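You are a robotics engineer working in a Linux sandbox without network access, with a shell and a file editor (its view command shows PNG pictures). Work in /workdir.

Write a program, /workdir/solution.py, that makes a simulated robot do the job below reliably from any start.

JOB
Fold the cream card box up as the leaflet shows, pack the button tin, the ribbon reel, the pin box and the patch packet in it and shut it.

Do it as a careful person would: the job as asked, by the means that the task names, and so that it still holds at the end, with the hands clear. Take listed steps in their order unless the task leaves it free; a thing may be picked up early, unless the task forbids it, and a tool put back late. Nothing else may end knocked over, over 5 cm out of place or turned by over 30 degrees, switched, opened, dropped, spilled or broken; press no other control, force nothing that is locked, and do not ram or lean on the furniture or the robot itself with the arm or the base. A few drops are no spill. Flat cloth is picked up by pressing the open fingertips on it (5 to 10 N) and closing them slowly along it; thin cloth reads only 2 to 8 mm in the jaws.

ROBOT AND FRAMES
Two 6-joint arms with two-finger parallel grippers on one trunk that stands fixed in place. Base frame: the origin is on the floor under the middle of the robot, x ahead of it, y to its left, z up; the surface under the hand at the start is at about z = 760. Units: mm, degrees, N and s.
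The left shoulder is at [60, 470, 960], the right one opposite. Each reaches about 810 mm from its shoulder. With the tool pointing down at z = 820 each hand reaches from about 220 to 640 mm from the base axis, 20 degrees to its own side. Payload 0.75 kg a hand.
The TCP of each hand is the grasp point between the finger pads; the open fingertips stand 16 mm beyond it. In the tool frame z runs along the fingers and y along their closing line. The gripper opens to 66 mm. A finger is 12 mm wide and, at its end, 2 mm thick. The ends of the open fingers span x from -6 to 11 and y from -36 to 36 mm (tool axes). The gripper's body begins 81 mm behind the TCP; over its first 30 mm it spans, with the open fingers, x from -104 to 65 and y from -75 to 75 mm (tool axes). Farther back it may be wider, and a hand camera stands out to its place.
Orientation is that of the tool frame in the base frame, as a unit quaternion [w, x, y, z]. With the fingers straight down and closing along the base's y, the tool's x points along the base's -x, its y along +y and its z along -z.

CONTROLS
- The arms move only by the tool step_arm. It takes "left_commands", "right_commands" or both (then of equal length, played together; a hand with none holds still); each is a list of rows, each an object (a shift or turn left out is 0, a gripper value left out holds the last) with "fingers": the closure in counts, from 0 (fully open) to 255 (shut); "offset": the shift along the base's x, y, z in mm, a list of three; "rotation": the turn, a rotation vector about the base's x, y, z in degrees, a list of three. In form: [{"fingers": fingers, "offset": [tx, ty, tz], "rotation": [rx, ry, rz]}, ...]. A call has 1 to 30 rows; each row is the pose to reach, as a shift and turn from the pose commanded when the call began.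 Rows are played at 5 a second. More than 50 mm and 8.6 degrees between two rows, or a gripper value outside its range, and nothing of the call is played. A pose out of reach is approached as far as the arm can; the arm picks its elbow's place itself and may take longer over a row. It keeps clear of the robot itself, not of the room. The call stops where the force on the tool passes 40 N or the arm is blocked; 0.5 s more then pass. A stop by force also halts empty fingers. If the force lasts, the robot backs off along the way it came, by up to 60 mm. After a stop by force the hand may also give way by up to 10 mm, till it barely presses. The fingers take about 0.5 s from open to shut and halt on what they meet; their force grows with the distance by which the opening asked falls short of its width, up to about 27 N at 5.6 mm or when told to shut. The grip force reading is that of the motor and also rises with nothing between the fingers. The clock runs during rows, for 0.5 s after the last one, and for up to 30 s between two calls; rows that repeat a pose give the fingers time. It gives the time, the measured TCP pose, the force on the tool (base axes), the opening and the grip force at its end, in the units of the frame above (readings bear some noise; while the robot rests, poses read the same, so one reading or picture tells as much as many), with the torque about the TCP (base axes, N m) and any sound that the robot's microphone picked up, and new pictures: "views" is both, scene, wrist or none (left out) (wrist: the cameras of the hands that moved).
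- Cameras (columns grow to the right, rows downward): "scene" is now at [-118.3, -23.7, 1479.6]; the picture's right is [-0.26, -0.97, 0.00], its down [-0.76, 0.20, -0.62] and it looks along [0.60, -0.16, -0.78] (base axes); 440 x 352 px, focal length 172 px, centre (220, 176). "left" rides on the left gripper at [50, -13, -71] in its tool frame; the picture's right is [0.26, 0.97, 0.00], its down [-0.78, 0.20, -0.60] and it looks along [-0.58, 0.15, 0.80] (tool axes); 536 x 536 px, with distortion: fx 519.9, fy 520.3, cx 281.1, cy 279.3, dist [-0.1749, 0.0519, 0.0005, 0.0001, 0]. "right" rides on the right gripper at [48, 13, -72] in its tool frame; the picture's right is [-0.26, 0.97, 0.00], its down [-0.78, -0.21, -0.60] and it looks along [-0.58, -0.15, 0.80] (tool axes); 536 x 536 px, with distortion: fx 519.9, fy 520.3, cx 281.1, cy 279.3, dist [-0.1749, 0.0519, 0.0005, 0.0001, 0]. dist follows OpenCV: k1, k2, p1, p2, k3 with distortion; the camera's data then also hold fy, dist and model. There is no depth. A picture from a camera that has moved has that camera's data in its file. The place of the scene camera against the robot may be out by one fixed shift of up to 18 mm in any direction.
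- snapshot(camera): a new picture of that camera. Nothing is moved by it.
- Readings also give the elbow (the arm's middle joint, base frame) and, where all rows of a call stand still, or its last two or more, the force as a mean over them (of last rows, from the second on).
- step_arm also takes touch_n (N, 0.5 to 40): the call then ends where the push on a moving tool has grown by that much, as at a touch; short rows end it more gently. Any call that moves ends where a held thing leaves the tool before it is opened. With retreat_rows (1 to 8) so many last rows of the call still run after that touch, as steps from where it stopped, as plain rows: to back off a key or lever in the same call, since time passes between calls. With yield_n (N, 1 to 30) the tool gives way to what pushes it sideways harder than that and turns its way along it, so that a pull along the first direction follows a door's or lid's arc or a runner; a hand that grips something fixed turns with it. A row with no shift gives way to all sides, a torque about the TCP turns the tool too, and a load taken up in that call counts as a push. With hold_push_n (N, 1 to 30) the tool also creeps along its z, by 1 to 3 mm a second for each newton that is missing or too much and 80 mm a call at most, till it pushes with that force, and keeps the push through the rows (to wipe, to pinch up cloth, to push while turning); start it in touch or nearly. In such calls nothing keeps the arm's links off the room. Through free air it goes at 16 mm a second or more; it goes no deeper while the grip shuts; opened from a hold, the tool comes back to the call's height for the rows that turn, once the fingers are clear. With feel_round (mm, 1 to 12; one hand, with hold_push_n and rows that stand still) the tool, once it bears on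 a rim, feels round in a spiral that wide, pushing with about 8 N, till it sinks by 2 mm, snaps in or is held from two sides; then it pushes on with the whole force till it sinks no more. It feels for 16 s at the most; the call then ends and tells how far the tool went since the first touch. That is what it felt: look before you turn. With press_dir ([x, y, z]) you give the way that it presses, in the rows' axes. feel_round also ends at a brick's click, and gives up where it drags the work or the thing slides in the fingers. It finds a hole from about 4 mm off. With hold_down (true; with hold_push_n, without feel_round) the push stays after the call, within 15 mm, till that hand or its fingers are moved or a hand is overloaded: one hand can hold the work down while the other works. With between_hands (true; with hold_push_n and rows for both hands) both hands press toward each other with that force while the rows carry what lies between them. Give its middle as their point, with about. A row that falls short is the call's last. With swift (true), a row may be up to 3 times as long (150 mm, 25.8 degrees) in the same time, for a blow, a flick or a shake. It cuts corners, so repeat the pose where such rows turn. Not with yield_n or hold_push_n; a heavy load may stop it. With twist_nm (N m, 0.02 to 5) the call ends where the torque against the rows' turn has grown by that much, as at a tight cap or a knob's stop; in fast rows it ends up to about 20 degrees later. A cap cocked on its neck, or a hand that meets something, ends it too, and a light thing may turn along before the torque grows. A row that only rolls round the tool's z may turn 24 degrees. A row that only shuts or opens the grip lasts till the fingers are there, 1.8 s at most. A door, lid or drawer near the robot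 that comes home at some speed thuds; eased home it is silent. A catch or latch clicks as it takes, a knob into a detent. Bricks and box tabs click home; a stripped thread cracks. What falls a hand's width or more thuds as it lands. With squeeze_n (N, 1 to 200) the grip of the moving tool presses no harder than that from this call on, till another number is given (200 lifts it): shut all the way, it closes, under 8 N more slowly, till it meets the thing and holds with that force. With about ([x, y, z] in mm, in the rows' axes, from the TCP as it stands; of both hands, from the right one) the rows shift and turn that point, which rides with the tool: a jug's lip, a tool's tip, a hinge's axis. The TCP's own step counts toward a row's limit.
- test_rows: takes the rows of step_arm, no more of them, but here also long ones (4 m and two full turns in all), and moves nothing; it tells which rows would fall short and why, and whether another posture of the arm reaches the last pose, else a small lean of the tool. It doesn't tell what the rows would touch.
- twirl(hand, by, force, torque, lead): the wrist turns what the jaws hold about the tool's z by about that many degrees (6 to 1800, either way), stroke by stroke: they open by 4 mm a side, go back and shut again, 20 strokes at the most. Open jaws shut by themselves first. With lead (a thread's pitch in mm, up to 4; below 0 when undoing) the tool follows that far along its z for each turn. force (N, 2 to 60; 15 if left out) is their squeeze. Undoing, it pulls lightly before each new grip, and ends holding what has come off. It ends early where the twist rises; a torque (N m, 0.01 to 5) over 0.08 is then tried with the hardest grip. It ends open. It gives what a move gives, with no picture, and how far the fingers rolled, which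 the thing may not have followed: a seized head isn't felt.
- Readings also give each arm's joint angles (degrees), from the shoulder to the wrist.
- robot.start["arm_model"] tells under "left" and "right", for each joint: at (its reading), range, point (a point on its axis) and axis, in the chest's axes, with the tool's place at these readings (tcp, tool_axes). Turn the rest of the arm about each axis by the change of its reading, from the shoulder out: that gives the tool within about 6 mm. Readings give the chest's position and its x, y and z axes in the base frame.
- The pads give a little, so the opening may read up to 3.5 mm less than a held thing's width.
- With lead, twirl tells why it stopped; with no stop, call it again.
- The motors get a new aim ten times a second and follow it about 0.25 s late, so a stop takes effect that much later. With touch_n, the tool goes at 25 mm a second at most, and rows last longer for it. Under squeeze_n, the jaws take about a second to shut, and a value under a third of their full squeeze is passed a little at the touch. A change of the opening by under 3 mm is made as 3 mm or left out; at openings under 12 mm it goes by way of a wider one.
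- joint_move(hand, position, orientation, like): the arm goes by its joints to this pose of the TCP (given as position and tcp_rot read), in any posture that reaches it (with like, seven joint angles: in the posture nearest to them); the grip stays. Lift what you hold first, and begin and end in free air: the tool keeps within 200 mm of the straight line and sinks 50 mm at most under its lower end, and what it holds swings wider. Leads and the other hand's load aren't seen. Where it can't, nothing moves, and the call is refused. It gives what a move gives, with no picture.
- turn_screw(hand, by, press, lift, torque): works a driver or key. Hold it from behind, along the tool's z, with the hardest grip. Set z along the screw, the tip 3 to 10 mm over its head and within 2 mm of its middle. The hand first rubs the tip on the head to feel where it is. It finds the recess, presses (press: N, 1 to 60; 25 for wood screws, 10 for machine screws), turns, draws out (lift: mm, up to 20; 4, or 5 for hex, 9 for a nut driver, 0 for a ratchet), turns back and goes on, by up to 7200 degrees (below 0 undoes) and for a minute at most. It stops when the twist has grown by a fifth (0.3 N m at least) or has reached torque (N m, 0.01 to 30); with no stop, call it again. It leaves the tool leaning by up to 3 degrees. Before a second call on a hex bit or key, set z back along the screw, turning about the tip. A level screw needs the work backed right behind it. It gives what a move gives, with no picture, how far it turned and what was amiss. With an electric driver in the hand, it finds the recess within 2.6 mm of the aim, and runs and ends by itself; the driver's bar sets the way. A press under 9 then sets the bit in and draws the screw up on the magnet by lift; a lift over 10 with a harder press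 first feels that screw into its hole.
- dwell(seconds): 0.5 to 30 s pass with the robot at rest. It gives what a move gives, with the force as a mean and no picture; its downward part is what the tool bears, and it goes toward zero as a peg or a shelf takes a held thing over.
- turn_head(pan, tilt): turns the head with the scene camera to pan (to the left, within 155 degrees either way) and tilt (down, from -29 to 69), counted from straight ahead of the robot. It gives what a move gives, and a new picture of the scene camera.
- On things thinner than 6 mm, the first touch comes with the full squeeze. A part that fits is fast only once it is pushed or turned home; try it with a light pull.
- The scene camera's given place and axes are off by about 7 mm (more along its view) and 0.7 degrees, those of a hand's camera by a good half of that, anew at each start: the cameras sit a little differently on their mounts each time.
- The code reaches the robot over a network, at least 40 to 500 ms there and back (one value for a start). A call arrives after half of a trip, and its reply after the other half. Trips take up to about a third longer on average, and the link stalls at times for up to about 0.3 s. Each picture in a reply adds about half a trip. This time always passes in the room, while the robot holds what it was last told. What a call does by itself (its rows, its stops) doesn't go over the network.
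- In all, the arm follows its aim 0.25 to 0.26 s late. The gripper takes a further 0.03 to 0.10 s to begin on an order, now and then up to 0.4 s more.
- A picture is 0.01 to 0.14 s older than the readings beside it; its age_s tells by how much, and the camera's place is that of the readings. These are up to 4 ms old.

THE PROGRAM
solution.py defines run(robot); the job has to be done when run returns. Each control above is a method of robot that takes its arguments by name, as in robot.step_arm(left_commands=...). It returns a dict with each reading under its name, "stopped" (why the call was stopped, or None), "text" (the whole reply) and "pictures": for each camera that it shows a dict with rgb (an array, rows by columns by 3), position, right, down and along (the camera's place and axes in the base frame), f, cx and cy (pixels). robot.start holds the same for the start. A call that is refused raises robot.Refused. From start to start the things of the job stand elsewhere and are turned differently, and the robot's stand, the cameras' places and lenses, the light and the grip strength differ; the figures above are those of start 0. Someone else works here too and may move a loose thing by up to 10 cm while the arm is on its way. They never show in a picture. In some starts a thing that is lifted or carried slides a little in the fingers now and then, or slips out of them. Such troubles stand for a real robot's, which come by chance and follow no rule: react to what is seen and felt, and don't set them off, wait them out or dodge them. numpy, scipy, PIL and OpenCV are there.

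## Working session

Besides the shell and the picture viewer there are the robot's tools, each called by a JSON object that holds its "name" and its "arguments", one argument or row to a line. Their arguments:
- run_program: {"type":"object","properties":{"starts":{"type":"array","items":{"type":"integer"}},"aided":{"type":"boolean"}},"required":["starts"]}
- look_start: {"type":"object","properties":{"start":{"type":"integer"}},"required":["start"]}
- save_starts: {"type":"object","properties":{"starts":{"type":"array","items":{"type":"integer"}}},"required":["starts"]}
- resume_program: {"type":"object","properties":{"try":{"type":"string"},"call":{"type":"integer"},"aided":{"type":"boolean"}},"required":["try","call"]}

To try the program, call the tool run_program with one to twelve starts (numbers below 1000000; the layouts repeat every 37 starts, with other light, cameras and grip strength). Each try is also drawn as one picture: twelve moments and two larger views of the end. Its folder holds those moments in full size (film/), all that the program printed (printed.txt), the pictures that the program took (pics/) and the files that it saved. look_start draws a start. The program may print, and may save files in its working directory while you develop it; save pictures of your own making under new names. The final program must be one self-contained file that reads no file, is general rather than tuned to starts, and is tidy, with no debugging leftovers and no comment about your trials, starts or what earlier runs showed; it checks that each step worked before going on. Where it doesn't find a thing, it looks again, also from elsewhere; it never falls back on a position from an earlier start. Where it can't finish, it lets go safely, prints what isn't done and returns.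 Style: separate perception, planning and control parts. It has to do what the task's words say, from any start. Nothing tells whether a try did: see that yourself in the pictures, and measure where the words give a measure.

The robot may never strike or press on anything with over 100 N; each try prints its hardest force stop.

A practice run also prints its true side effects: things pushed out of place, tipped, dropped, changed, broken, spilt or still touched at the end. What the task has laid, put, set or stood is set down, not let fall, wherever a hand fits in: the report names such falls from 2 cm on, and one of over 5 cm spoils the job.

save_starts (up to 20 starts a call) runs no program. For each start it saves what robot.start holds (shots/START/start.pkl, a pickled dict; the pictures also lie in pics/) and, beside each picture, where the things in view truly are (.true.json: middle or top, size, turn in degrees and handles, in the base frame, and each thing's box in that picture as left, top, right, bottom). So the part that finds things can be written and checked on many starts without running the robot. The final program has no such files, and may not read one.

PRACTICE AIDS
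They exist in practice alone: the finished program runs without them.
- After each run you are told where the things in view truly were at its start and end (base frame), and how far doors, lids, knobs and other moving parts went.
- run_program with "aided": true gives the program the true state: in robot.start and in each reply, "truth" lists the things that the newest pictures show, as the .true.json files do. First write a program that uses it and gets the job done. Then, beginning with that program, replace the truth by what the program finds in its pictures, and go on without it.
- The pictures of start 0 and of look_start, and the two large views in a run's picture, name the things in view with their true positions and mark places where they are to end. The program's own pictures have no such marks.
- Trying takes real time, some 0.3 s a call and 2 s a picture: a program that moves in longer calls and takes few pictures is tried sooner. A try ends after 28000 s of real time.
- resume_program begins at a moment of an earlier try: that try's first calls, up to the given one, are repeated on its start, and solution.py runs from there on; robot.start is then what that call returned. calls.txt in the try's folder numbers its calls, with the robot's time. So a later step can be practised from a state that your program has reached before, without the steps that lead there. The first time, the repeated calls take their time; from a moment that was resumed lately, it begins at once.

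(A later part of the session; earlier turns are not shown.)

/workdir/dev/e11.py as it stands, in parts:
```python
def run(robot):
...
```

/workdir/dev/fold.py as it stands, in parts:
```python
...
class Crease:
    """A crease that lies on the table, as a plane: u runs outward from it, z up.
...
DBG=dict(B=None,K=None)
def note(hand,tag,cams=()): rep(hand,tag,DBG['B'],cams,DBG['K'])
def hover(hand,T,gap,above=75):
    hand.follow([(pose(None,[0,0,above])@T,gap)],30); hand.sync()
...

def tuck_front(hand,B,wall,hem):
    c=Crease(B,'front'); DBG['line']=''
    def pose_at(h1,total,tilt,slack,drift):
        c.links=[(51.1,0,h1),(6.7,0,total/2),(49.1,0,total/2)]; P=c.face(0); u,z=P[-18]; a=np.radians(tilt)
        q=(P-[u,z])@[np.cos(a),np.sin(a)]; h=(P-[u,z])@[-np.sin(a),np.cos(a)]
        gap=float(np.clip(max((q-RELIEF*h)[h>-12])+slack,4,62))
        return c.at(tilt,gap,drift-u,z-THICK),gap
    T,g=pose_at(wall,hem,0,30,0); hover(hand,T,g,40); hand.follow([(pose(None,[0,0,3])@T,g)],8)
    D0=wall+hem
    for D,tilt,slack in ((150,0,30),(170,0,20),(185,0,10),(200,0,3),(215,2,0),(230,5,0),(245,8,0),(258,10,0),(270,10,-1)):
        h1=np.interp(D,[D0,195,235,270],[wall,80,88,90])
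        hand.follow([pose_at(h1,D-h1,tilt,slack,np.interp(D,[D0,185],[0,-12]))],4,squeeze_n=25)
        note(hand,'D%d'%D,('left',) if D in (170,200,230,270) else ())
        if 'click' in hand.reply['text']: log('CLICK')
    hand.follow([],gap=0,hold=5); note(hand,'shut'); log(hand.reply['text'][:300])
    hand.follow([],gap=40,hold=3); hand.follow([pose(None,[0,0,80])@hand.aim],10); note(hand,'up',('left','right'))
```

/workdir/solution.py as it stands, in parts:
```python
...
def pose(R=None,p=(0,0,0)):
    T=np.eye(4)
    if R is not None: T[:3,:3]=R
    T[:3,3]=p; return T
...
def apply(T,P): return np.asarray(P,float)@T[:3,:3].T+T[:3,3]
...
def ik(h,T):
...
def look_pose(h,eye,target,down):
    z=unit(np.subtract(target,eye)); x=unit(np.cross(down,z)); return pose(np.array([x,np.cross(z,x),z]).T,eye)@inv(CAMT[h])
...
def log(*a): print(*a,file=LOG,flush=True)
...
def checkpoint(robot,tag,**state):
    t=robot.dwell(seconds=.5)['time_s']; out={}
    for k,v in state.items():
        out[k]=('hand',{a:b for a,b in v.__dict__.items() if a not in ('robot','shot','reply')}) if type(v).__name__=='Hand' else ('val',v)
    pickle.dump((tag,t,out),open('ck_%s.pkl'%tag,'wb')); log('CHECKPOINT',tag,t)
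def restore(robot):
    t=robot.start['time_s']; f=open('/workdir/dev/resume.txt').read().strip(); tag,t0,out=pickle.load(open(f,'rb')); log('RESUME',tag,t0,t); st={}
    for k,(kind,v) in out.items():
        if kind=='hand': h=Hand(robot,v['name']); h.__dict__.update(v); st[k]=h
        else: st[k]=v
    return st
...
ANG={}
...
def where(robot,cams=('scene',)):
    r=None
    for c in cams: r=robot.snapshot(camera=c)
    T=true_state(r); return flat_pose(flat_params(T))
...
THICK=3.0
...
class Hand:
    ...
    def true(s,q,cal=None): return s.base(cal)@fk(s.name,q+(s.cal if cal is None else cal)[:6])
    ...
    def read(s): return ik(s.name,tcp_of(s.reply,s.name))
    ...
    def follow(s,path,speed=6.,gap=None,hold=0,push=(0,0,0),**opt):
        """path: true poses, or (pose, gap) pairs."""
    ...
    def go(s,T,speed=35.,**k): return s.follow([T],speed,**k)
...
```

```bash
cd /workdir && cat dev/control.py dev/devtools.py dev/e11.py dev/r.py dev/b.sh
```

```text
TABLE=760.
TIP=np.array([2.9,0,16.7])
GIVE=np.array([.14,.14,.13,.3,.28,.3])
COMPLY=np.array([.2,.18,.2,.4,.4,.5])
LOADED=1.7
def gravity(h,q):
    _,F=fk(h,q,True); tq=np.zeros(6)
    for k,c,m in ((1,[20,0,200],.8),(2,[0,0,100],.33),(3,[0,0,60],.4),(4,[0,0,45],.12),(5,[-15,0,15],.75)):
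        p=apply(F[k],c)
        for j in range(1,k+1):
            a=F[j][:3,'xyz'.index('zyyzyz'[j])]; d=p-F[j][:3,3]; tq[j]+=9.81e-3*m*(d[0]*a[1]-d[1]*a[0])
    return tq
def dead_band(g): return np.array([.18,.2+.085*abs(g[1]),.33,.2,.23,.15])
def counts(gap): return float(np.clip((65.9-gap)/.2595,0,255)) if gap>0 else 255.
def jacobian(h,q,point):
    _,F=fk(h,q,True); A=[F[j][:3,'xyz'.index('zyyzyz'[j])] for j in range(6)]
    return np.array([np.r_[np.cross(a,point-f[:3,3]),a] for a,f in zip(A,F)]).T
class Hand:
    def __init__(s,robot,name):
        s.robot=robot; s.name=name; s.cal=np.zeros(18); s.lag=np.zeros(6); s.bias=np.zeros(6); s.push=np.zeros(3)
        s.reply=robot.start; s.q=s.read(); s.cmd=fk(name,s.q-GIVE*gravity(name,s.q)); s.gap=66.; s.calibrated=False; s.synced=False
    def base(s,cal=None): return twist((s.cal if cal is None else cal)[12:],SH[s.name])
    def mount(s,cal=None): return CAMT[s.name]@twist((s.cal if cal is None else cal)[6:12],np.zeros(3))
    def true(s,q,cal=None): return s.base(cal)@fk(s.name,q+(s.cal if cal is None else cal)[:6])
    def joints(s,T):
        q=ik(s.name,inv(s.base())@T); return None if q is None else q-s.cal[:6]
    def reaches(s,T,margin=3.):
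        q=s.joints(T); return q is not None and bool(np.all((q>LIM[:,0]+margin)&(q<LIM[:,1]-margin))) and q[2]>22 and q[4]>12
    def read(s): return ik(s.name,tcp_of(s.reply,s.name))
    def now(s): return s.true(s.read())
    def opening(s): return s.reply[s.name+'_finger_gap']
    def force(s): return np.array(s.reply.get(s.name+'_mean force',s.reply[s.name+'_wrist_force']))
    def send(s,Ts,gaps,**opt):
        while Ts:
            rows=[dict(offset=[float(v) for v in T[:3,3]-s.cmd[:3,3]],rotation=[float(v) for v in rotvec(T[:3,:3]@s.cmd[:3,:3].T)],fingers=counts(g)) for T,g in zip(Ts[:30],gaps)]
            s.reply=s.robot.step_arm(**{s.name+'_commands':rows},**opt); done=len(rows); s.cmd=Ts[done-1]; why=s.reply['stopped']
            trace(s)
            if why:
                log('STOP',why[:60]); s.cmd=tcp_of(s.reply,s.name); s.synced=False
                if 'held thing left' not in why:
                    s.q=s.read(); s.push=np.zeros(3); s.lag=np.zeros(6); return False
                done=int(re.search(r'row (\d+)',why).group(1))-1
                if np.linalg.norm(rotvec(Ts[done][:3,:3]@s.cmd[:3,:3].T))>8: Ts=Ts[:done]+[blend(s.cmd,Ts[done],.5)]+Ts[done:]; gaps=gaps[:done+1]+gaps[done:]
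            Ts,gaps=Ts[done:],gaps[done:]
        return True
    @property
    def aim(s): return s.true(s.q)
    def order(s,q,push):
        g=gravity(s.name,q); tq=jacobian(s.name,q,apply(fk(s.name,q),TIP))[:3].T@push/1000
        loaded=np.clip(tq/4,-1,1)*LOADED
        s.lag=np.clip(s.lag+5*(q-s.q)+np.clip(.15*tq,-.4,.4),np.maximum(loaded,0)-1,np.minimum(loaded,0)+1); s.q=q
        return fk(s.name,q-GIVE*g+COMPLY*tq+s.lag*dead_band(g)+s.bias)
    def follow(s,path,speed=6.,gap=None,hold=0,push=(0,0,0),**opt):
        """path: true poses, or (pose, gap) pairs."""
        Ts=[]; gaps=[]; push=np.asarray(push,float)
        if gap is not None: s.gap=gap
        for w in path:
            T,g=w if isinstance(w,tuple) else (w,s.gap); A=s.aim
            n=int(max(1,np.ceil(np.linalg.norm(T[:3,3]-A[:3,3])/speed),np.ceil(np.linalg.norm(rotvec(T[:3,:3]@A[:3,:3].T))/min(7.,speed*.6))))
            for i in range(1,n+1):
                s.push=s.push+np.clip(push-s.push,-3,3)
                Ts.append(s.order(s.joints(blend(A,T,i/n)),s.push)); gaps.append(s.gap+(g-s.gap)*i/n)
            s.gap=g
        for _ in range(hold):
            s.push=s.push+np.clip(push-s.push,-3,3); Ts.append(s.order(s.q,s.push)); gaps.append(s.gap)
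        return s.send(Ts,gaps,**opt)
    def go(s,T,speed=35.,**k): return s.follow([T],speed,**k)
    def error(s): return apply(s.now(),TIP)-apply(s.aim,TIP)
    def settle(s,tol=.7,tries=3):
        for _ in range(tries):
            e=s.q-s.read(); log('   settle',s.error(),e)
            if np.linalg.norm(s.error())<tol: break
            s.bias+=.8*e; new=np.where(abs(e)>.1,np.sign(e),s.lag); old=s.lag; rows=[]
            for t in (.5,1,1):
                s.lag=old+t*(new-old); rows.append(s.order(s.q,s.push))
            s.send(rows,[s.gap]*3)
    def trim(s,force):
        """The push to ask for next, so that the reading comes to the given downward force."""
        return np.array([0,0,float(np.clip(s.push[2]-.6*(force-s.force()[2]),-force-15,0))])
    def press(s,force,tol=3.,**opt):
        push=[0,0,min(s.push[2],-.7*force)]
        for _ in range(5):
            s.follow([],hold=max(2,int(abs(push[2]-s.push[2])/3)+1),push=push,**opt)
            if abs(s.force()[2]-force)<tol: break
            push=s.trim(force)
    def sync(s):
        if getattr(s,'synced',False): return
        T=s.order(s.q,s.push); x,y,z,w=Rot.from_matrix(T[:3,:3]).as_quat(); t=s.reply['time_s']
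        s.reply=s.robot.joint_move(hand=s.name,position=[float(v) for v in T[:3,3]],orientation=[float(v) for v in (w,x,y,z)],like=s.reply[s.name+'_joint angles'])
        s.cmd=T; s.synced=True; log('sync',s.reply['time_s']-t,s.error())
    def look(s):
        r=s.robot.snapshot(camera=s.name); s.shot=r
        v=View(r['pictures'][s.name],s.name,s.opening(),s.mount() if s.calibrated else None); v.q=s.read(); v.T=s.true(v.q)@s.mount(); return v
def flat_pose(b): return pose(rot('z',b[2]),[b[0],b[1],TABLE])
def flat_params(B): return np.array([B[0,3],B[1,3],np.degrees(np.arctan2(B[1,0],B[0,0]))])
CAL_SD=np.array([1.5,.5,.5,3,1.5,3, .4,.4,.4,3,3,4, .3,.3,.3,1,1,1])
def bundle(hand,obs,b,free_box=True):
    def res(x):
        B=flat_pose(x[18:] if free_box else b); r=[]
        for v,P,tgt,n in obs:
            r.append(((v.pix(apply(inv(hand.true(v.q,x[:18])@hand.mount(x[:18]))@B,P))-tgt)*n).sum(1)*np.sqrt(25/len(P))/.5)
        return np.concatenate(r+[x[:18]/CAL_SD,(x[18:]-b)/[30,30,5]])
    sol=least_squares(res,np.r_[hand.cal,b],x_scale=np.r_[CAL_SD,3,3,1]); hand.cal=sol.x[:18]
    return sol.x[18:] if free_box else b,np.sqrt(np.mean(sol.fun[:-21]**2))
def observe_flat(hand,B,first):
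    v=hand.look(); B1,_=search_flat(v,B,*((56,9,4,4.) if first else (12,3,3,3.)))
    got=fit_flat(v,inv(v.T)@B1)
    if got is None: return None
    C,info=got; 
    if info['inl']<.75*info['n']: return None
    P,N,_=flat_edges(); uv,n,ok=image_edges(v,C,P,N); off,st=match(v,uv,n,2); g=ok&(st>.04)&(abs(off)<1)
    return v,P[g],(uv+off[:,None]*n)[g],n[g]
def view_pose(hand,B,yaw,tx,ty,target,dist):
    R=B[:3,:3]@rot('x',tx)@rot('y',ty)@rot('z',yaw)@DOWN@hand.mount()[:3,:3]
    return pose(R,apply(B,[*target,0])-R[:,2]*dist)@inv(hand.mount())
def calibrate(hand,B):
    obs=[]; b=flat_params(B)
    for k,(yaw,tx,ty,tgt,d) in enumerate([(15,0,25,(20,-10),400),(15,0,25,(20,-200),380),(-40,-25,0,(0,-150),300),(-70,-10,-15,(-20,-60),320),(-20,20,10,(0,50),280),(50,-20,30,(0,60),280),(100,-30,0,(0,40),330),(100,15,-10,(0,80),260)]):
        T=view_pose(hand,flat_pose(b),yaw,tx,ty,tgt,d)
        if not hand.reaches(T): log('skip',k); continue
        hand.go(T,hold=2)
        o=observe_flat(hand,flat_pose(b),len(obs)<2)
        if o: obs.append(o); b,rms=bundle(hand,obs,b); pass
    hand.calibrated=True
    return flat_pose(b)
def tip_pose(R,tip,y=0.):
    """Pose of the hand whose fingertip point (y along the closing line) is at tip."""
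    return pose(R,np.asarray(tip,float)-R@(TIP+[0,y,0]))
def relocate(hand,B):
    hand.go(view_pose(hand,B,15,0,25,(0,0),330),hold=2)
    v,P,tgt,n=observe_flat(hand,B,False)
    sol=least_squares(lambda b:((v.pix(apply(inv(v.T)@flat_pose(b),P))-tgt)*n).sum(1),flat_params(B),loss='cauchy')
    return flat_pose(sol.x)
import pickle,os
LOG=open('log.txt','w'); TRACE=[]; NS=[0]
def log(*a): print(*a,file=LOG,flush=True)
def snap(im,tag):
    NS[0]+=1; cv2.imwrite('d%03d_%s.jpg'%(NS[0],tag),im[:,:,::-1],[1,92])
def trace(h):
    r=h.reply; TRACE.append(dict(h=h.name,cmd=h.cmd,M=tcp_of(r,h.name),F=r[h.name+'_wrist_force'],mom=r[h.name+'_moment'],t=r['time_s']))
SHORT={'left side':'side+','right side':'side-','left front ear':'fear+','right front ear':'fear-','left back ear':'bear+','right back ear':'bear-','front wall':'front','wall top':'top','inner wall':'inner','back wall':'back','lid':'lid','left lid wing':'wing+','right lid wing':'wing-','lid flap':'flap'}
def truth(r):
    out={}
    for t in r.get('truth',[]):
        n=t['name'].replace('cream card box ','')
        if n in SHORT: out[SHORT[n]]=t['now']
        if n=='cream card box': out['box']=(t['centre'],round((t['yaw'])%360-180,1),t['tilt'])
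    return out
def true_box(robot):
    b=[t for t in robot.start['truth'] if t['name']=='cream card box'][0]
    return pose(rot('z',b['yaw']-180),[*b['centre'][:2],760])
def report(h,tag,B,cams=('left',)):
    T=truth(h.reply)
    for c in cams:
        r=h.robot.snapshot(camera=c); T.update(truth(r)); snap((255*(r['pictures'][c]['rgb']/255.)**.6).astype(np.uint8),tag+'_'+c)
    log(tag,'tip',apply(inv(B)@h.now(),TIP),'aim',apply(inv(B)@h.aim,TIP),'F',h.force(),'gap',h.opening(),'grip',h.reply[h.name+'_grasp_force'],{k:v for k,v in T.items() if v!=0})
def save(name,obj): pickle.dump(obj,open(name+'.pkl','wb'))
def cached_cal(R,robot):
    B=true_box(robot); key='/workdir/dev/cache_%d_%d_%d.pkl'%(B[0,3],-B[1,3],robot.start['right_position'][2])
    if os.path.exists(key):
        R.cal,B=pickle.load(open(key,'rb')); R.calibrated=True; return B
    B=calibrate(R,B)
    try: pickle.dump((R.cal,B),open(key,'wb'))
    except OSError as e: log('no cache',e); save('cal',(R.cal,B))
    return B
import glob
def checkpoint(robot,tag,**state):
    t=robot.dwell(seconds=.5)['time_s']; out={}
    for k,v in state.items():
        out[k]=('hand',{a:b for a,b in v.__dict__.items() if a not in ('robot','shot','reply')}) if type(v).__name__=='Hand' else ('val',v)
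    pickle.dump((tag,t,out),open('ck_%s.pkl'%tag,'wb')); log('CHECKPOINT',tag,t)
def restore(robot):
    t=robot.start['time_s']; f=open('/workdir/dev/resume.txt').read().strip(); tag,t0,out=pickle.load(open(f,'rb')); log('RESUME',tag,t0,t); st={}
    for k,(kind,v) in out.items():
        if kind=='hand': h=Hand(robot,v['name']); h.__dict__.update(v); st[k]=h
        else: st[k]=v
    return st
CEN={'side-':(-122.1,0),'side+':(122.1,0),'front':(0,117.2),'fear-':(-122,117.5),'fear+':(122,117.5),'top':(0,146.1),'inner':(0,174.4),'back':(0,-117.4),'bear-':(-122,-116.8),'bear+':(122,-116.8),'lid':(0,-229.5)}
PIV={'side-':(-96.5,0),'side+':(96.5,0),'front':(0,91.5),'fear-':(-122.8,88.3),'fear+':(122.8,88.3),'top':(0,142.6),'inner':(0,149.3),'back':(0,-91.5),'bear-':(-122.8,-88.4),'bear+':(122.8,-88.4),'lid':(0,-142.7),'wing-':(-91.4,-229.5),'wing+':(91.4,-229.5),'flap':(0,-316)}
ANG={}
def true_state(r):
    """Box pose from the truth of a reply (also updates ANG)."""
    items=[]; B0=None
    for t in r.get('truth',[]):
        n=SHORT.get(t['name'].replace('cream card box ',''))
        if n: ANG[n]=t['now']; items.append((n,t))
        if t['name']=='cream card box': B0=pose(rot('z',t['yaw']-180),[*t['centre'][:2],760]); items.append(('base',t))
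    if B0 is None:
        if len(items)<2: return None
        B0=ANG['B']
    F=frames(ANG); P=[]; Q=[]; seen={n for n,_ in items}|{'base'}
    def chain(n): return n=='base' or (n in seen and chain(PANELS[n][0]))
    for n,t in items:
        if n=='base': P.append([0,0,1.5]); Q.append(t['centre']); continue
        if chain(PANELS[n][0]): P.append(apply(F[n],[*PIV[n],1.5])); Q.append(t['pivot'])
        if n in CEN and chain(n): P.append(apply(F[n],[*CEN[n],1.5])); Q.append(t['centre'])
    P=np.array(P); Q=np.array(Q,float)
    x=least_squares(lambda x:np.r_[(apply(B0@twist(x,np.zeros(3)),P)-Q).ravel(),x[:3]*.1],np.zeros(6)).x
    ANG['B']=B0@twist(x,np.zeros(3)); return ANG['B']
def brief(B):
    if B is None: return '-'
    r=rotvec(B[:3,:3]); return '(%.1f %.1f %.1f|%.1f %.1f %.1f)'%(*B[:3,3],*r)
def where(robot,cams=('scene',)):
    r=None
    for c in cams: r=robot.snapshot(camera=c)
    T=true_state(r); return flat_pose(flat_params(T))
def rep(h,tag,B,cams=(),keys=None):
    r=h.reply
    for c in cams:
        r=h.robot.snapshot(camera=c); snap((255*(r['pictures'][c]['rgb']/255.)**.6).astype(np.uint8),tag+'_'+c)
    T=true_state(r); C=inv(B)@h.now(); g=h.opening(); f=lambda v:'['+' '.join('%.1f'%x for x in v)+']'
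    log(tag,f(apply(C,TIP-[0,g/2,0])),f(apply(C,TIP+[0,g/2,0])),'F',f(h.force()),'g%.1f/%.1f'%(g,h.reply[h.name+'_grasp_force']),brief(None if T is None else inv(B)@T),' '.join('%s=%.1f'%(k,v) for k,v in ANG.items() if k!='B' and abs(v)>.3 and (keys is None or k in keys)))
def run(robot):
    st=restore(robot); R,L,OFF=st['R'],st['L'],st['OFF']; DBG['B']=B=OFF@where(robot,('left','scene')); s=ANG['top']+ANG['inner']
    DBG['K']=['front','top','inner','side+','side-','fear+']
    c=Crease(B,'front',links=[(51.1,1,0),(6.7,0,12),(3,0,65)],top=50); a=ANG['front']; d=c.anchor(a); hand=R
    hover(R,c.at(0,66,d-6),66); R.follow([c.at(0,66,d-6,20),c.at(0,66,d,7)],10); R.follow([c.at(0,66,d)],2); R.press(24); note(R,'push')
    path=c.plan(a,100,d)
    for part in np.array_split(path,4):
        R.follow([(c.at(t,g-1,d),g-1) for a,t,g in part],8,push=R.trim(24),squeeze_n=25); note(R,'a%d'%part[-1][0])
    note(R,'top',('left',))
    for part in np.array_split(path[::-1][:9],3):
        R.follow([(c.at(t,g+1,d),g+1) for a,t,g in part],5,push=[0,0,-14]); note(R,'b%d'%part[-1][0])
    R.follow([(c.at(5,66,d),66)],5,push=[0,0,-10]); note(R,'open',('left',))
    R.follow([c.at(5,66,d,100)],8); note(R,'up',('left',))
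    checkpoint(robot,'wall',R=R,L=L,OFF=OFF)
import sys,glob,pickle,re
run=sorted(glob.glob('/workdir/runs/*'))[-1] if sys.argv[1]=='last' else glob.glob('/workdir/runs/'+sys.argv[1]+'*')[0]
f=run+'/ck_%s.pkl'%sys.argv[2]; open('/workdir/dev/resume.txt','w').write(f)
t=[l.split()[-1] for l in open(run+'/log.txt') if l.startswith('CHECKPOINT '+sys.argv[2]+' ')][-1]
print(run,t)
for l in open(run+'/calls.txt'):
    if 'dwell' in l: print(l.strip()[:80])
#!/bin/bash
cd /workdir; cat dev/core.py dev/devtools.py dev/vision.py dev/control.py "$@" > solution.py; python3 -m py_compile solution.py
```

```bash
cd /workdir && cat dev/core.py dev/vision.py dev/e10.py; tail -30 runs/030_start19/log.txt; ls runs/030_start19 start0/pics; python3 dev/r.py 030 wall
```

```text
import re
import numpy as np, cv2
from scipy.spatial.transform import Rotation as Rot
np.set_printoptions(precision=1,suppress=True,linewidth=200)
def rot(axis,deg):
    a=np.eye(3)['xyz'.index(axis)] if isinstance(axis,str) else np.asarray(axis,float)/np.linalg.norm(axis)
    return Rot.from_rotvec(a*np.radians(deg)).as_matrix()
def pose(R=None,p=(0,0,0)):
    T=np.eye(4)
    if R is not None: T[:3,:3]=R
    T[:3,3]=p; return T
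def inv(T): return pose(T[:3,:3].T,-T[:3,:3].T@T[:3,3])
def apply(T,P): return np.asarray(P,float)@T[:3,:3].T+T[:3,3]
def rotvec(R): return Rot.from_matrix(R).as_rotvec(degrees=True)
def from_rotvec(v): return Rot.from_rotvec(np.asarray(v,float),degrees=True).as_matrix()
def turn_about(axis,point,deg):
    R=rot(axis,deg); p=np.asarray(point,float); return pose(R,p-R@p)
def blend(A,B,t):
    return pose(from_rotvec(t*rotvec(B[:3,:3]@A[:3,:3].T))@A[:3,:3],A[:3,3]+t*(B[:3,3]-A[:3,3]))
def unit(v): v=np.asarray(v,float); return v/np.linalg.norm(v)
DOWN=np.diag([-1.,1,-1])
SH={'left':np.array([60,470,960.]),'right':np.array([60,-470,960.])}
LIM=np.array([[-175,175],[-104,70],[2,178],[-175,175],[-105,126],[-175,175]],float)
def joints_of(reply,h):
    q=np.array(reply[h+'_joint angles'],float)[[0,1,3,4,5,6]]
    return q*([-1,1,1,-1,1,-1] if h=='left' else 1)
def fk(h,q,frames=False):
    T=pose(None,SH[h]); F=[]
    for ax,a,off in zip('zyyzyz',q,([0,0,0],[59.5,0,300],[0,0,200],[0,0,100],[0,0,104.8],[0,0,95.1])):
        T=T@pose(rot(ax,a)); F.append(T); T=T@pose(None,off)
    return (T,F) if frames else T
def ik(h,T):
    w=T[:3,3]-199.9*T[:3,2]-SH[h]; r=np.hypot(w[0],w[1]); d=np.linalg.norm(w); L1=np.hypot(59.5,300); L2=300; b=np.degrees(np.arctan2(59.5,300))
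    c=(d*d-L1*L1-L2*L2)/(2*L1*L2)
    if abs(c)>1: return None
    e=np.arccos(c); q1=np.degrees(np.arctan2(w[1],w[0]))
    q2=np.degrees(np.arctan2(r,w[2])-np.arctan2(L2*np.sin(e),L1+L2*np.cos(e)))-b; q3=np.degrees(e)+b
    M=(rot('z',q1)@rot('y',q2+q3)).T@T[:3,:3]
    q5=np.degrees(np.arccos(np.clip(M[2,2],-1,1))); q4=np.degrees(np.arctan2(M[1,2],M[0,2])); q6=np.degrees(np.arctan2(M[2,1],-M[2,0]))
    return np.array([q1,q2,q3,q4,q5,q6])
CAM={'right':(np.array([48.6,13.3,-73.4]),np.array([[-0.2565,0.9665,0],[-0.776,-0.206,-0.596],[-0.576,-0.153,0.803]]).T),
     'left':(np.array([48.8,-13.2,-72.4]),np.array([[0.2565,0.9665,0],[-0.776,0.206,-0.596],[-0.576,0.153,0.803]]).T)}
def ortho(R):
    u,_,vt=np.linalg.svd(R); return u@vt
CAMT={h:pose(ortho(R),p) for h,(p,R) in CAM.items()}
def look_pose(h,eye,target,down):
    z=unit(np.subtract(target,eye)); x=unit(np.cross(down,z)); return pose(np.array([x,np.cross(z,x),z]).T,eye)@inv(CAMT[h])
def tcp_of(reply,h):
    q=reply[h+'_tcp_rot']; return pose(Rot.from_quat([q[1],q[2],q[3],q[0]]).as_matrix(),reply[h+'_position'])
from scipy.optimize import least_squares
THICK=3.0
def mirror(P): return [(-x,y) for x,y in P][::-1]
def both(P): return list(P)+mirror(P)
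SIDE=[(96.5,-88.4),(147.3,-88.4),(147.3,88.4),(96.5,88.4)]
EAR_F=[(99.6,88.4),(145.6,88.4),(145.6,127.5),(135.4,148),(99.6,148)]
EAR_B=[(99.6,-146),(135.4,-146),(145.6,-126.7),(145.6,-88.4),(99.6,-88.4)]
WING=[(91.5,-309.4),(135.1,-291.8),(135,-195.4),(127.5,-180),(118.5,-166),(109,-156),(100,-150),(91.5,-148.5)]
# name: parent, point on the crease, direction away from the parent, outline
PANELS={'base':(None,None,None,both([(96.5,-91.5),(96.5,91.5)])),
 'side+':('base',(96.5,0),(1,0),SIDE),'side-':('base',(-96.5,0),(-1,0),mirror(SIDE)),
 'fear+':('side+',(122,88.4),(0,1),EAR_F),'fear-':('side-',(-122,88.4),(0,1),mirror(EAR_F)),
 'bear+':('side+',(122,-88.4),(0,-1),EAR_B),'bear-':('side-',(-122,-88.4),(0,-1),mirror(EAR_B)),
 'front':('base',(0,91.5),(0,1),both([(97.5,91.5),(97.5,142.6)])),
 'top':('front',(0,142.6),(0,1),both([(94,142.6),(94,149.3)])),
 'inner':('top',(0,149.3),(0,1),both([(94,149.3),(91.6,198.4),(71,198.4),(69,201.3),(38,201.3),(36,198.4)])),
 'back':('base',(0,-91.5),(0,-1),both([(96.5,-142.7),(96.5,-91.5)])),
 'lid':('back',(0,-142.7),(0,-1),both([(92.9,-316),(92.9,-142.7)])),
 'wing+':('lid',(91.5,-230),(1,0),WING),'wing-':('lid',(-91.5,-230),(-1,0),mirror(WING)),
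 'flap':('lid',(0,-316),(0,-1),both([(75.1,-358.6),(87.5,-316)]))}
NAMES=list(PANELS); HINGES=NAMES[1:]
SLOTS=[[(35,82.6),(35,87),(71.2,87),(71.2,82.6)]]; SLOTS.append(mirror(SLOTS[0]))
def frames(ang):
    F={'base':np.eye(4)}
    for n in HINGES:
        par,p,d,_=PANELS[n]
        F[n]=F[par]@turn_about((d[1],-d[0],0),(p[0],p[1],THICK/2),ang.get(n,0.))
    return F
def inside(poly,x,y):
    res=np.zeros(np.shape(x),bool)
    for (x0,y0),(x1,y1) in zip(poly,poly[1:]+poly[:1]):
        if y0!=y1: res^=((y0>y)!=(y1>y))&(x<x0+(y-y0)*(x1-x0)/(y1-y0))
    return res
def outline_samples(step=5.):
    rows=[]
    for k,n in enumerate(NAMES):
        for poly in [PANELS[n][3]]+(SLOTS if n=='base' else []):
            for a,b in zip(poly,poly[1:]+poly[:1]):
                a,b=np.array(a,float),np.array(b,float); L=np.linalg.norm(b-a)
                if L<4: continue
                t=(b-a)/L; nrm=np.array([t[1],-t[0]]); m=max(1,int(L/step))
                for s in (np.arange(m)+.5)/m:
                    p=a+s*(b-a); q=p+0.5*nrm
                    joined=any(inside(PANELS[o][3],*q) for o in NAMES if o!=n and (PANELS[o][0]==n or PANELS[n][0]==o))
                    near=any(inside(PANELS[o][3],*(p+4.2*nrm)) for o in NAMES if o!=n) or poly is not PANELS[n][3]
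                    rows.append((k,*p,*nrm,joined,near))
    return np.array(rows,float)
EDGE=outline_samples()
class View:
    def __init__(s,pic,hand=None,gap=66.,mount=None):
        s.f=np.array([pic['f'],pic.get('fy',pic['f'])]); s.c=np.array([pic['cx'],pic['cy']]); s.dist=np.array(pic.get('dist',np.zeros(5)))
        s.T=pose(ortho(np.array([pic['right'],pic['down'],pic['along']],float).T),pic['position'])
        s.rgb=np.ascontiguousarray(pic['rgb']); s.h,s.w=s.rgb.shape[:2]; s.hand=hand; s.gap=gap
        s.lum=np.log(s.rgb.astype(np.float32)@np.float32([.35,.45,.2])+12)
        s.free=np.zeros((s.h,s.w),np.uint8); s.free[3:-3,3:-3]=1
        if hand:
            for sg in (1,-1):
                P=apply(inv(CAMT[hand] if mount is None else mount),finger_points(sg,gap)); P=P[P[:,2]>3]
                uv=np.clip(s.pix(P),-3000,3000)
                m=np.zeros_like(s.free); cv2.fillConvexPoly(m,cv2.convexHull(uv.astype(np.int32)),1)
                s.free[cv2.dilate(m,np.ones((61,61) if mount is None else (15,15),np.uint8))>0]=0
        s._g={}
    def pix(s,X):
        z=np.maximum(X[...,2],1.); x=X[...,0]/z; y=X[...,1]/z; k1,k2,p1,p2,k3=s.dist
        r2=np.minimum(x*x+y*y,1.2); k=1+k1*r2+k2*r2*r2
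        return np.stack([x*k+2*p1*x*y+p2*(r2+2*x*x),y*k+p1*(r2+2*y*y)+2*p2*x*y],-1)*s.f+s.c
    def rays(s,uv):
        K=np.array([[s.f[0],0,s.c[0]],[0,s.f[1],s.c[1]],[0,0,1]])
        n=cv2.undistortPoints(np.asarray(uv,float).reshape(-1,1,2),K,s.dist.astype(float)).reshape(-1,2)
        return np.c_[n,np.ones(len(n))]
    def ok(s,uv):
        u=np.clip(np.rint(uv[...,0]),0,s.w-1).astype(int); v=np.clip(np.rint(uv[...,1]),0,s.h-1).astype(int)
        return s.free[v,u]>0
    def grad(s,sig):
        if sig not in s._g:
            b=cv2.GaussianBlur(s.lum,(0,0),sig)
            s._g[sig]=np.dstack([cv2.Sobel(b,cv2.CV_32F,1,0),cv2.Sobel(b,cv2.CV_32F,0,1)])*(sig*2.5/8)
        return s._g[sig]
    def slope(s,uv,n,sig):
        uv=uv.astype(np.float32); g=cv2.remap(s.grad(sig),uv[...,0],uv[...,1],cv2.INTER_LINEAR)
        return (g*n).sum(-1)
def finger_points(sg,gap):
    return np.array([(x,sg*(gap/2+y),16.7-h) for h in np.linspace(0,62,12)
                     for x,y in ((-2-.41*h,.12*h),(7.8+.41*h,.12*h),(7.8+.25*h,1.3+.43*h),(-2-.25*h,1.3+.43*h))])
def flat_edges():
    E=EDGE[EDGE[:,5]==0]
    return np.c_[E[:,1:3],np.full(len(E),THICK)],np.c_[E[:,3:5],np.zeros(len(E))],E[:,6]>0
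def image_edges(view,C,P,N):
    """C: box -> camera.  Pixels of the edge points, and outward normals in the picture."""
    X=apply(C,P); uv=view.pix(X); t=view.pix(X+np.cross([0,0,1.],N)@C[:3,:3].T)-uv; o=view.pix(X+N@C[:3,:3].T)-uv
    n=np.c_[t[:,1],-t[:,0]]; n/=np.linalg.norm(n,axis=1,keepdims=True)+1e-9
    n*=np.sign((n*o).sum(1))[:,None]
    return uv,n,view.ok(uv)&(X[:,2]>30)
def search_flat(view,B,reach,turn,step,sig):
    """Best shift and turn of the flat blank on the table, about the guess B (box -> base)."""
    P,N,near=flat_edges(); P,N=P[~near][::2],N[~near][::2]; best=(-1e9,None); W=inv(view.T)
    g=np.arange(-reach,reach+.1,step); D=np.stack(np.meshgrid(g,g,[0.]),-1).reshape(-1,3)
    for a in np.arange(-turn,turn+.1,step/3.):
        Ba=B@turn_about('z',(0,-60,0),a); C=W@Ba; _,n,_=image_edges(view,C,P,N)
        uv=view.pix(apply(C,P)[None]+(D@W[:3,:3].T)[:,None])
        sc=(np.clip(-view.slope(uv,n,sig),-.1,.25)*view.ok(uv)).sum(1); k=sc.argmax()
        if sc[k]>best[0]: best=(sc[k],pose(None,D[k])@Ba)
    return best[1],best[0]
def match(view,uv,n,reach,sig=1.0):
    d=np.arange(-reach,reach+.01,.5); s=-view.slope(uv[:,None]+d[None,:,None]*n[:,None],n[:,None],sig)
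    w=np.clip(s,0,None)**.5*np.exp(-.5*(d/(.8*reach))**2); w[:,1:-1]*=(s[:,1:-1]>=s[:,:-2])&(s[:,1:-1]>s[:,2:]); w[:,[0,-1]]=0
    k=np.clip(w.argmax(1),1,len(d)-2); i=np.arange(len(k)); a,b,c=s[i,k-1],s[i,k],s[i,k+1]
    off=d[k]+.25*(a-c)/np.minimum(a-2*b+c,-1e-6)
    return off,np.where(w[i,k]>0,b,0)
def twist(x,about): 
    R=from_rotvec(x[:3]); return pose(R,about-R@about+x[3:6])
def fit_flat(view,C,prior=(3.,15.)):
    P,N,near=flat_edges(); C0=C; x=np.zeros(6); about=np.array([0,0,90.])
    for reach in (10,6,4,2.5,2):
        uv,n,ok=image_edges(view,twist(x,about)@C0,P,N)
        if reach>5: ok&=~near
        off,st=match(view,uv,n,reach); good=ok&(st>.04)
        if good.sum()<10: return None
        tgt=(uv+off[:,None]*n)[good]; Pg=P[good]; ng=n[good]
        def res(x): return np.r_[((view.pix(apply(twist(x,about)@C0,Pg))-tgt)*ng).sum(1),.2*x[:3]/prior[0],.2*x[3:]/prior[1]]
        sol=least_squares(res,x,loss='cauchy',f_scale=reach/4); x=sol.x
    r=sol.fun[:-6]; cov=np.linalg.inv(sol.jac.T@sol.jac)
    return twist(x,about)@C0,dict(n=int(ok.sum()),inl=int((abs(r)<1).sum()),rms=float(np.sqrt(np.mean(np.minimum(r*r,1)))),sd=np.sqrt(np.diag(cov)))
def draw(view,C,ang={},gamma=.6):
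    im=(255*(view.rgb/255.)**gamma).astype(np.uint8).copy(); F=frames(ang)
    for k,nm in enumerate(NAMES):
        E=EDGE[EDGE[:,0]==k]; X=apply(C@F[nm],np.c_[E[:,1:3],np.full(len(E),THICK)]); uv=view.pix(X)
        for p,o,z in zip(uv,view.ok(uv),X[:,2]):
            if z>20 and abs(p).max()<2000: cv2.circle(im,tuple(int(v*16) for v in p),14,(255,0,0) if o else (0,0,255),-1,cv2.LINE_AA,4)
    return im
def run(robot):
    R=Hand(robot,'right'); L=Hand(robot,'left')
    B=cached_cal(R,robot); OFF=B@inv(flat_pose(flat_params(true_state(robot.start))))
    L.go(look_pose('left',apply(B,[-90,330,130]),apply(B,[-10,50,20]),[0,0,1]))
    for name in ('side+','side-'):
        crease(R,lambda B:Crease(B,name),[name],135,OFF,tries=5)
        if ANG[name]<55: return
    checkpoint(robot,'sides',R=R,L=L,OFF=OFF)
    for sx,sy,name,side in ((1,1,'fear+','side+'),(-1,1,'fear-','side-')):
        DBG['K']=[name,side]; DBG['B']=B=OFF@where(robot,('scene',)); log('---',name)
        fold_ear(R,B,sx,sy); note(R,'up',('left',))
    checkpoint(robot,'ears',R=R,L=L,OFF=OFF)
RESUME wall 404.3 404.3
push [0.6 71.6 1.4] [0.3 137.1 1.1] F [1.3 1.7 21.4] g65.5/0.0 (-4.5 3.4 -0.1|-0.0 0.1 0.5) inner=63.9 top=9.0 front=35.9 side+=65.8 side-=67.5
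a55 [0.7 72.1 1.9] [0.2 125.8 15.5] F [2.0 0.9 24.2] g55.4/0.0 (-4.5 3.6 -0.1|0.0 0.1 0.5) inner=63.9 top=9.0 front=59.6 side+=65.7 side-=67.5
a70 [0.8 72.4 2.0] [0.6 119.1 23.7] F [0.9 0.1 26.1] g51.5/0.0 (-4.6 3.5 -0.1|-0.0 0.1 0.5) inner=63.9 top=9.0 front=73.9 side+=65.5 side-=67.3
a85 [0.5 72.7 2.4] [0.4 111.1 29.9] F [0.7 -0.1 21.0] g47.2/0.1 (-4.5 3.5 -0.1|-0.1 0.1 0.5) inner=59.7 top=8.8 front=87.0 side+=65.6 side-=67.3
a100 [0.4 72.9 2.6] [0.5 101.0 31.1] F [2.0 -0.1 22.9] g40.0/0.1 (-4.7 3.5 -0.1|0.0 0.1 0.5) inner=55.9 top=11.1 front=102.3 side+=66.1 side-=67.4
top [0.4 72.9 2.6] [0.5 101.0 31.1] F [2.0 -0.1 22.9] g40.0/0.1 (-4.8 3.6 -0.1|0.1 0.1 0.5) inner=55.9 top=11.0 front=101.8 side+=66.0 side-=67.2 fear+=129.8
b90 [0.0 72.8 2.8] [0.5 108.0 32.0] F [1.2 1.3 14.0] g45.7/0.1 (-4.9 3.3 -0.2|-0.1 0.1 0.3) inner=55.8 top=8.7 front=91.3 side+=65.9 side-=66.8 fear+=105.3
b75 [-0.0 72.7 2.1] [0.3 118.8 27.0] F [1.1 1.0 13.2] g52.4/0.2 (-5.0 3.3 -0.1|-0.0 0.0 0.4) inner=55.8 top=8.7 front=74.9 side+=65.9 side-=66.9 fear+=82.6
b60 [-0.6 72.1 1.9] [-0.5 126.5 19.4] F [0.9 2.0 12.7] g57.1/0.0 (-5.4 2.8 -0.1|0.0 0.1 0.5) inner=55.9 top=8.7 front=60.0 side+=65.9 side-=66.9 fear+=74.9
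open [-1.0 71.2 1.4] [-0.7 136.8 7.2] F [-0.5 -0.4 12.3] g65.9/0.0 (-5.9 2.0 -0.1|0.0 0.1 0.5) inner=57.9 top=8.7 front=48.7 side+=65.9 side-=66.8 fear+=74.9
up [-0.2 73.2 102.8] [-0.2 139.1 108.4] F [1.5 -1.0 -1.5] g66.1/0.1 (-6.6 1.5 0.1|0.0 0.1 0.7) inner=58.0 top=8.7 front=48.7 side+=65.9 side-=66.8 fear+=74.9
CHECKPOINT wall 432.1
runs/030_start19:
calls.txt
ck_wall.pkl
d001_top_left.jpg
d002_open_left.jpg
d003_up_left.jpg
film
film.png
log.txt
pics
printed.txt
solution.py

start0/pics:
000_left.json
000_left.png
000_right.json
000_right.png
000_scene.json
000_scene.png
/workdir/runs/030_start19 432.1
92 145.7 s dwell
152 252.0 s dwell
205 332.2 s dwell
253 404.3 s dwell
273 432.1 s dwell
```

{"name": "look_start", "arguments": {
  "start": 19
}}

```text
time_s: 0.0
left_position: [285.8, 37.0, 1046.2]
left_tcp_rot: [-0.004, 0.003, 1.0, 0.008]
left_wrist_force: [-0.1, 0.3, 0.2]
left_moment: [-0.03, -0.02, 0.0]
left_finger_gap: 66.1
left_grasp_force: 0.1
left_joint angles: [62.4, 28.7, 0.0, 51.4, 0.0, 100.9, 62.1]
left_elbow: [151.0, 296.3, 1194.9]
right_position: [430.1, -297.4, 1001.6]
right_tcp_rot: [-0.007, -0.002, 1.0, -0.004]
right_wrist_force: [-0.3, -0.4, 0.1]
right_moment: [-0.01, -0.01, 0.01]
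right_finger_gap: 66.1
right_grasp_force: 0.1
right_joint angles: [25.0, 10.8, 0.0, 87.3, -0.1, 82.8, 24.8]
right_elbow: [164.2, -421.9, 1243.8]
chest position: [-0.1, 0.0, 960.1]
chest axes: [[1.0, -0.0002, 0.0], [0.0002, 1.0, 0.0], [0.0, 0.0, 1.0]]
head pan, tilt: [3.9, 67.6]
pictures: runs/031_start19/pics/000_scene.png, runs/031_start19/pics/000_right.png, runs/031_start19/pics/000_left.png
```

View /workdir/runs/030_start19/d003_up_left.jpg

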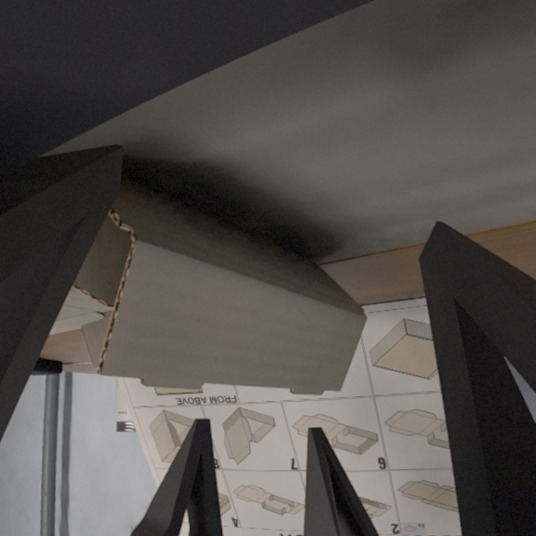

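```bash
cd /workdir && python3 - <<'E'
s=open('dev/fold.py').read()
s=s[:s.index('def tuck_front')]
s+='''def heading(a): return np.array([np.cos(np.radians(a)),np.sin(np.radians(a))])
def hem_points(angles):
    a=np.cumsum(angles); return np.cumsum([[0,THICK/2]]+[l*heading(t) for l,t in zip((51.1,6.7,49.1),a)],0)
def hem_path(rest,lean=12.):
    """How the three creases of the front wall give under a growing push near the hem's edge: (direction of the inner wall, wall angle, fingertip)."""
    push=-heading(90-lean); a=np.array(rest,float); out=[]
    for load in np.arange(0,2.5,.02):
        for _ in range(30):
            P=hem_points(a); D=a.sum(); touch=P[3]-heading(D)*np.interp(D,[135,150],[0,12])
            arm=touch-P[:3]; a+=.3*(np.minimum(rest+load*(arm[:,0]*push[1]-arm[:,1]*push[0]),[96,180,180])-a)
        face=max(D,143); out.append((D,a[0],*(P[3]-12*heading(face)+np.interp(D,[150,200],[3,1.5])*heading(face-90))))
    return np.array(out)
def tuck_front(hand,B,rest):
    c=Crease(B,'front'); H=hem_path(np.array(rest,float)); D0=H[0,0]
    def at(u,z,tilt,gap): return c.at(tilt,gap,-u,z-THICK),gap
    def pushing(D,up=0):
        u,z=(np.interp(D,H[:,0],H[:,k]) for k in (2,3))
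        return at(u-np.interp(D,[D0,180],[0,6])+up*.5,z+up,np.interp(D,[150,200],[30,10]),60)
    hover(hand,*pushing(D0,8),40); hand.follow([pushing(D0,8)],8)
    for D in (130,145,160,175,190,205,220,235):
        hand.follow([pushing(D-7),pushing(D)],4,push=[0,0,-np.interp(D,[D0,220],[0,5])]); note(hand,'D%d'%D,('left',) if D in (145,175,205,235) else ())
    u,z=(np.interp(235,H[:,0],H[:,k]) for k in (2,3)); u-=6
    for t,gap in ((0,40),(.25,30),(.5,23),(.75,16)):
        hand.follow([at(u+t*(-14-u),z+t*(15-z),10,gap)],3,push=[0,0,-6],squeeze_n=25); note(hand,'g%d'%gap,('left',) if t==.5 else ())
    hand.follow([at(-14,15,10,9)[0]],3,gap=0,hold=5,push=[0,0,-8]); note(hand,'shut',('left',)); log(re.findall('.*(?:sound|click).*',hand.reply['text']))
    hand.follow([],hold=6,push=[0,0,-22]); note(hand,'down'); log(re.findall('.*(?:sound|click).*',hand.reply['text']))
'''
open('dev/fold.py','w').write(s)
open('dev/e11.py','w').write('''def run(robot):
    st=restore(robot); R,L,OFF=st['R'],st['L'],st['OFF']; DBG['B']=B=OFF@where(robot,('right','left','scene'))
    DBG['K']=['front','top','inner','side+','side-','fear+','fear-']
    L.go(look_pose('left',apply(B,[-200,230,200]),apply(B,[-30,70,40]),[0,0,-1]))
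    tuck_front(R,B,[ANG['front'],ANG['top'],ANG['inner']])
    checkpoint(robot,'clamp',R=R,L=L,OFF=OFF)
    R.follow([],gap=40,hold=3); R.follow([pose(None,[0,0,100])@R.aim],10); note(R,'up',('left','right','scene'))
''')
E
dev/b.sh dev/fold.py dev/e11.py && cd /tmp && python3 -c "
exec(open('/workdir/solution.py').read())
H=hem_path(np.array([48.7,8.7,58])); print(H[::6])
print(Hand.__init__ and ik('left',look_pose('left',[200,-30,960],[370,-190,800],[0,0,-1])),ik('left',look_pose('left',[200,-30,960],[370,-190,800],[0,0,1])))
"; tail -3 /workdir/runs/029_start19/log.txt; cat /workdir/runs/027_start19/log.txt | head -5; python3 -c "
import json;print([ (t['name'],t['centre'],t.get('yaw')) for t in json.load(open('/workdir/shots/19/pics/000_scene.true.json'))][:30])" 2>&1 | cut -c1-600
```

```text
[[115.4  48.7  27.7  85.1]
 [125.   49.9  19.2  81.9]
 [138.8  53.    7.4  76.2]
 [147.5  54.5   1.6  72.1]
 [161.2  58.7  -7.2  66.3]
 [177.2  65.2 -16.3  58.5]
 [190.3  71.8 -22.9  51.5]
 [201.4  79.1 -28.5  45.5]
 [211.3  87.9 -34.7  39.9]
 [219.1  96.  -39.9  34.7]
 [222.   96.  -38.9  33.1]
 [224.5  96.  -37.9  31.7]
 [226.7  96.  -37.1  30.5]
 [228.7  96.  -36.3  29.5]
 [230.5  96.  -35.5  28.6]
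 [232.1  96.  -34.8  27.8]
 [233.6  96.  -34.1  27.1]
 [234.9  96.  -33.5  26.5]
 [236.1  96.  -33.   25.9]
 [237.2  96.  -32.4  25.4]
 [238.2  96.  -32.   24.9]]
[-83.3  40.9 103.3 134.9  65.3  39.4] [-74.   37.9  64.2  10.9  61.8 -19.6]
d23 | 67 g-0.6 N24 P-1 | 83 g+1.8 N22 P+1 | 97 g-1.6 N18 P+5 => got 100 rest 35.9 moved [-1.7 -8.6  0.9]
wall [-1.0 70.1 79.6] [-1.2 135.8 79.4] F [-0.4 0.2 -2.7] g65.7/0.1 (-6.4 -5.4 0.1|-0.1 0.1 1.4) bear+=76.4 side+=65.8 inner=63.9 top=9.0 front=35.9 bear-=75.5 fear-=76.0 fear+=72.5 side-=67.5
CHECKPOINT wall 404.3
--- ['side+']
sync 0.9000000000000004 [ 0.6  0.4 -1.5]
d8 | 0 g-1.3 N22 P+4 | 13 g-0.5 N22 P+8 | 33 g-1.3 N24 P+5 | 53 g-2.4 N18 P+8 => got 50 rest 23.0 moved [-2.9 -1.3  0. ]
d16 | 23 g+0.8 N22 P+4 | 43 g-0.6 N22 P+4 | 63 g-1.6 N19 P+6 | 82 g-2.0 N21 P+6 => got 83 rest 40.3 moved [-2.5 -1.   0.2]
d26 | 69 g-0.6 N22 P+3 | 92 g+0.4 N24 P+0 | 118 g-1.7 N22 P+2 | 134 g-0.6 N22 P+4 => got 135 rest 70.0 moved [-3.4 -1.4  0.2]
Traceback (most recent call last):
  File "<string>", line 2, in <module>
    import json;print([ (t['name'],t['centre'],t.get('yaw')) for t in json.load(open('/workdir/shots/19/pics/000_scene.true.json'))][:30])
                         ~^^^^^^^^
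TypeError: string indices must be integers, not 'str'
```

```bash
cd /workdir && sed -i 's/apply(B,\[-200,230,200\]),apply(B,\[-30,70,40\]),\[0,0,-1\]/apply(B,[-190,260,190]),apply(B,[-30,70,40]),[0,0,1]/' dev/e11.py && cat > dev/m.py <<'E'
import sys,glob,cv2,numpy as np
run=sorted(glob.glob('/workdir/runs/*'))[-1] if sys.argv[1]=='last' else glob.glob('/workdir/runs/'+sys.argv[1]+'*')[0]
fs=sorted(sum([glob.glob(run+'/'+p) for p in sys.argv[2].split(',')],[])); cols=int(sys.argv[3]); sz=int(sys.argv[4]); ims=[]
for f in fs:
    im=cv2.imread(f)
    if len(sys.argv)>5 and 'left' in f: im=im[::-1,::-1].copy()
    im=cv2.resize(im,(sz,sz),interpolation=cv2.INTER_AREA); cv2.putText(im,f.split('/')[-1][:-4],(3,13),0,.45,(0,255,255),1); ims.append(im)
while len(ims)%cols: ims.append(np.zeros_like(ims[0]))
cv2.imwrite('/workdir/v/a.png',np.vstack([np.hstack(ims[i:i+cols]) for i in range(0,len(ims),cols)]))
E
dev/b.sh dev/fold.py dev/e11.py; python3 dev/r.py 030 wall | tail -1
```

```text
273 432.1 s dwell
```

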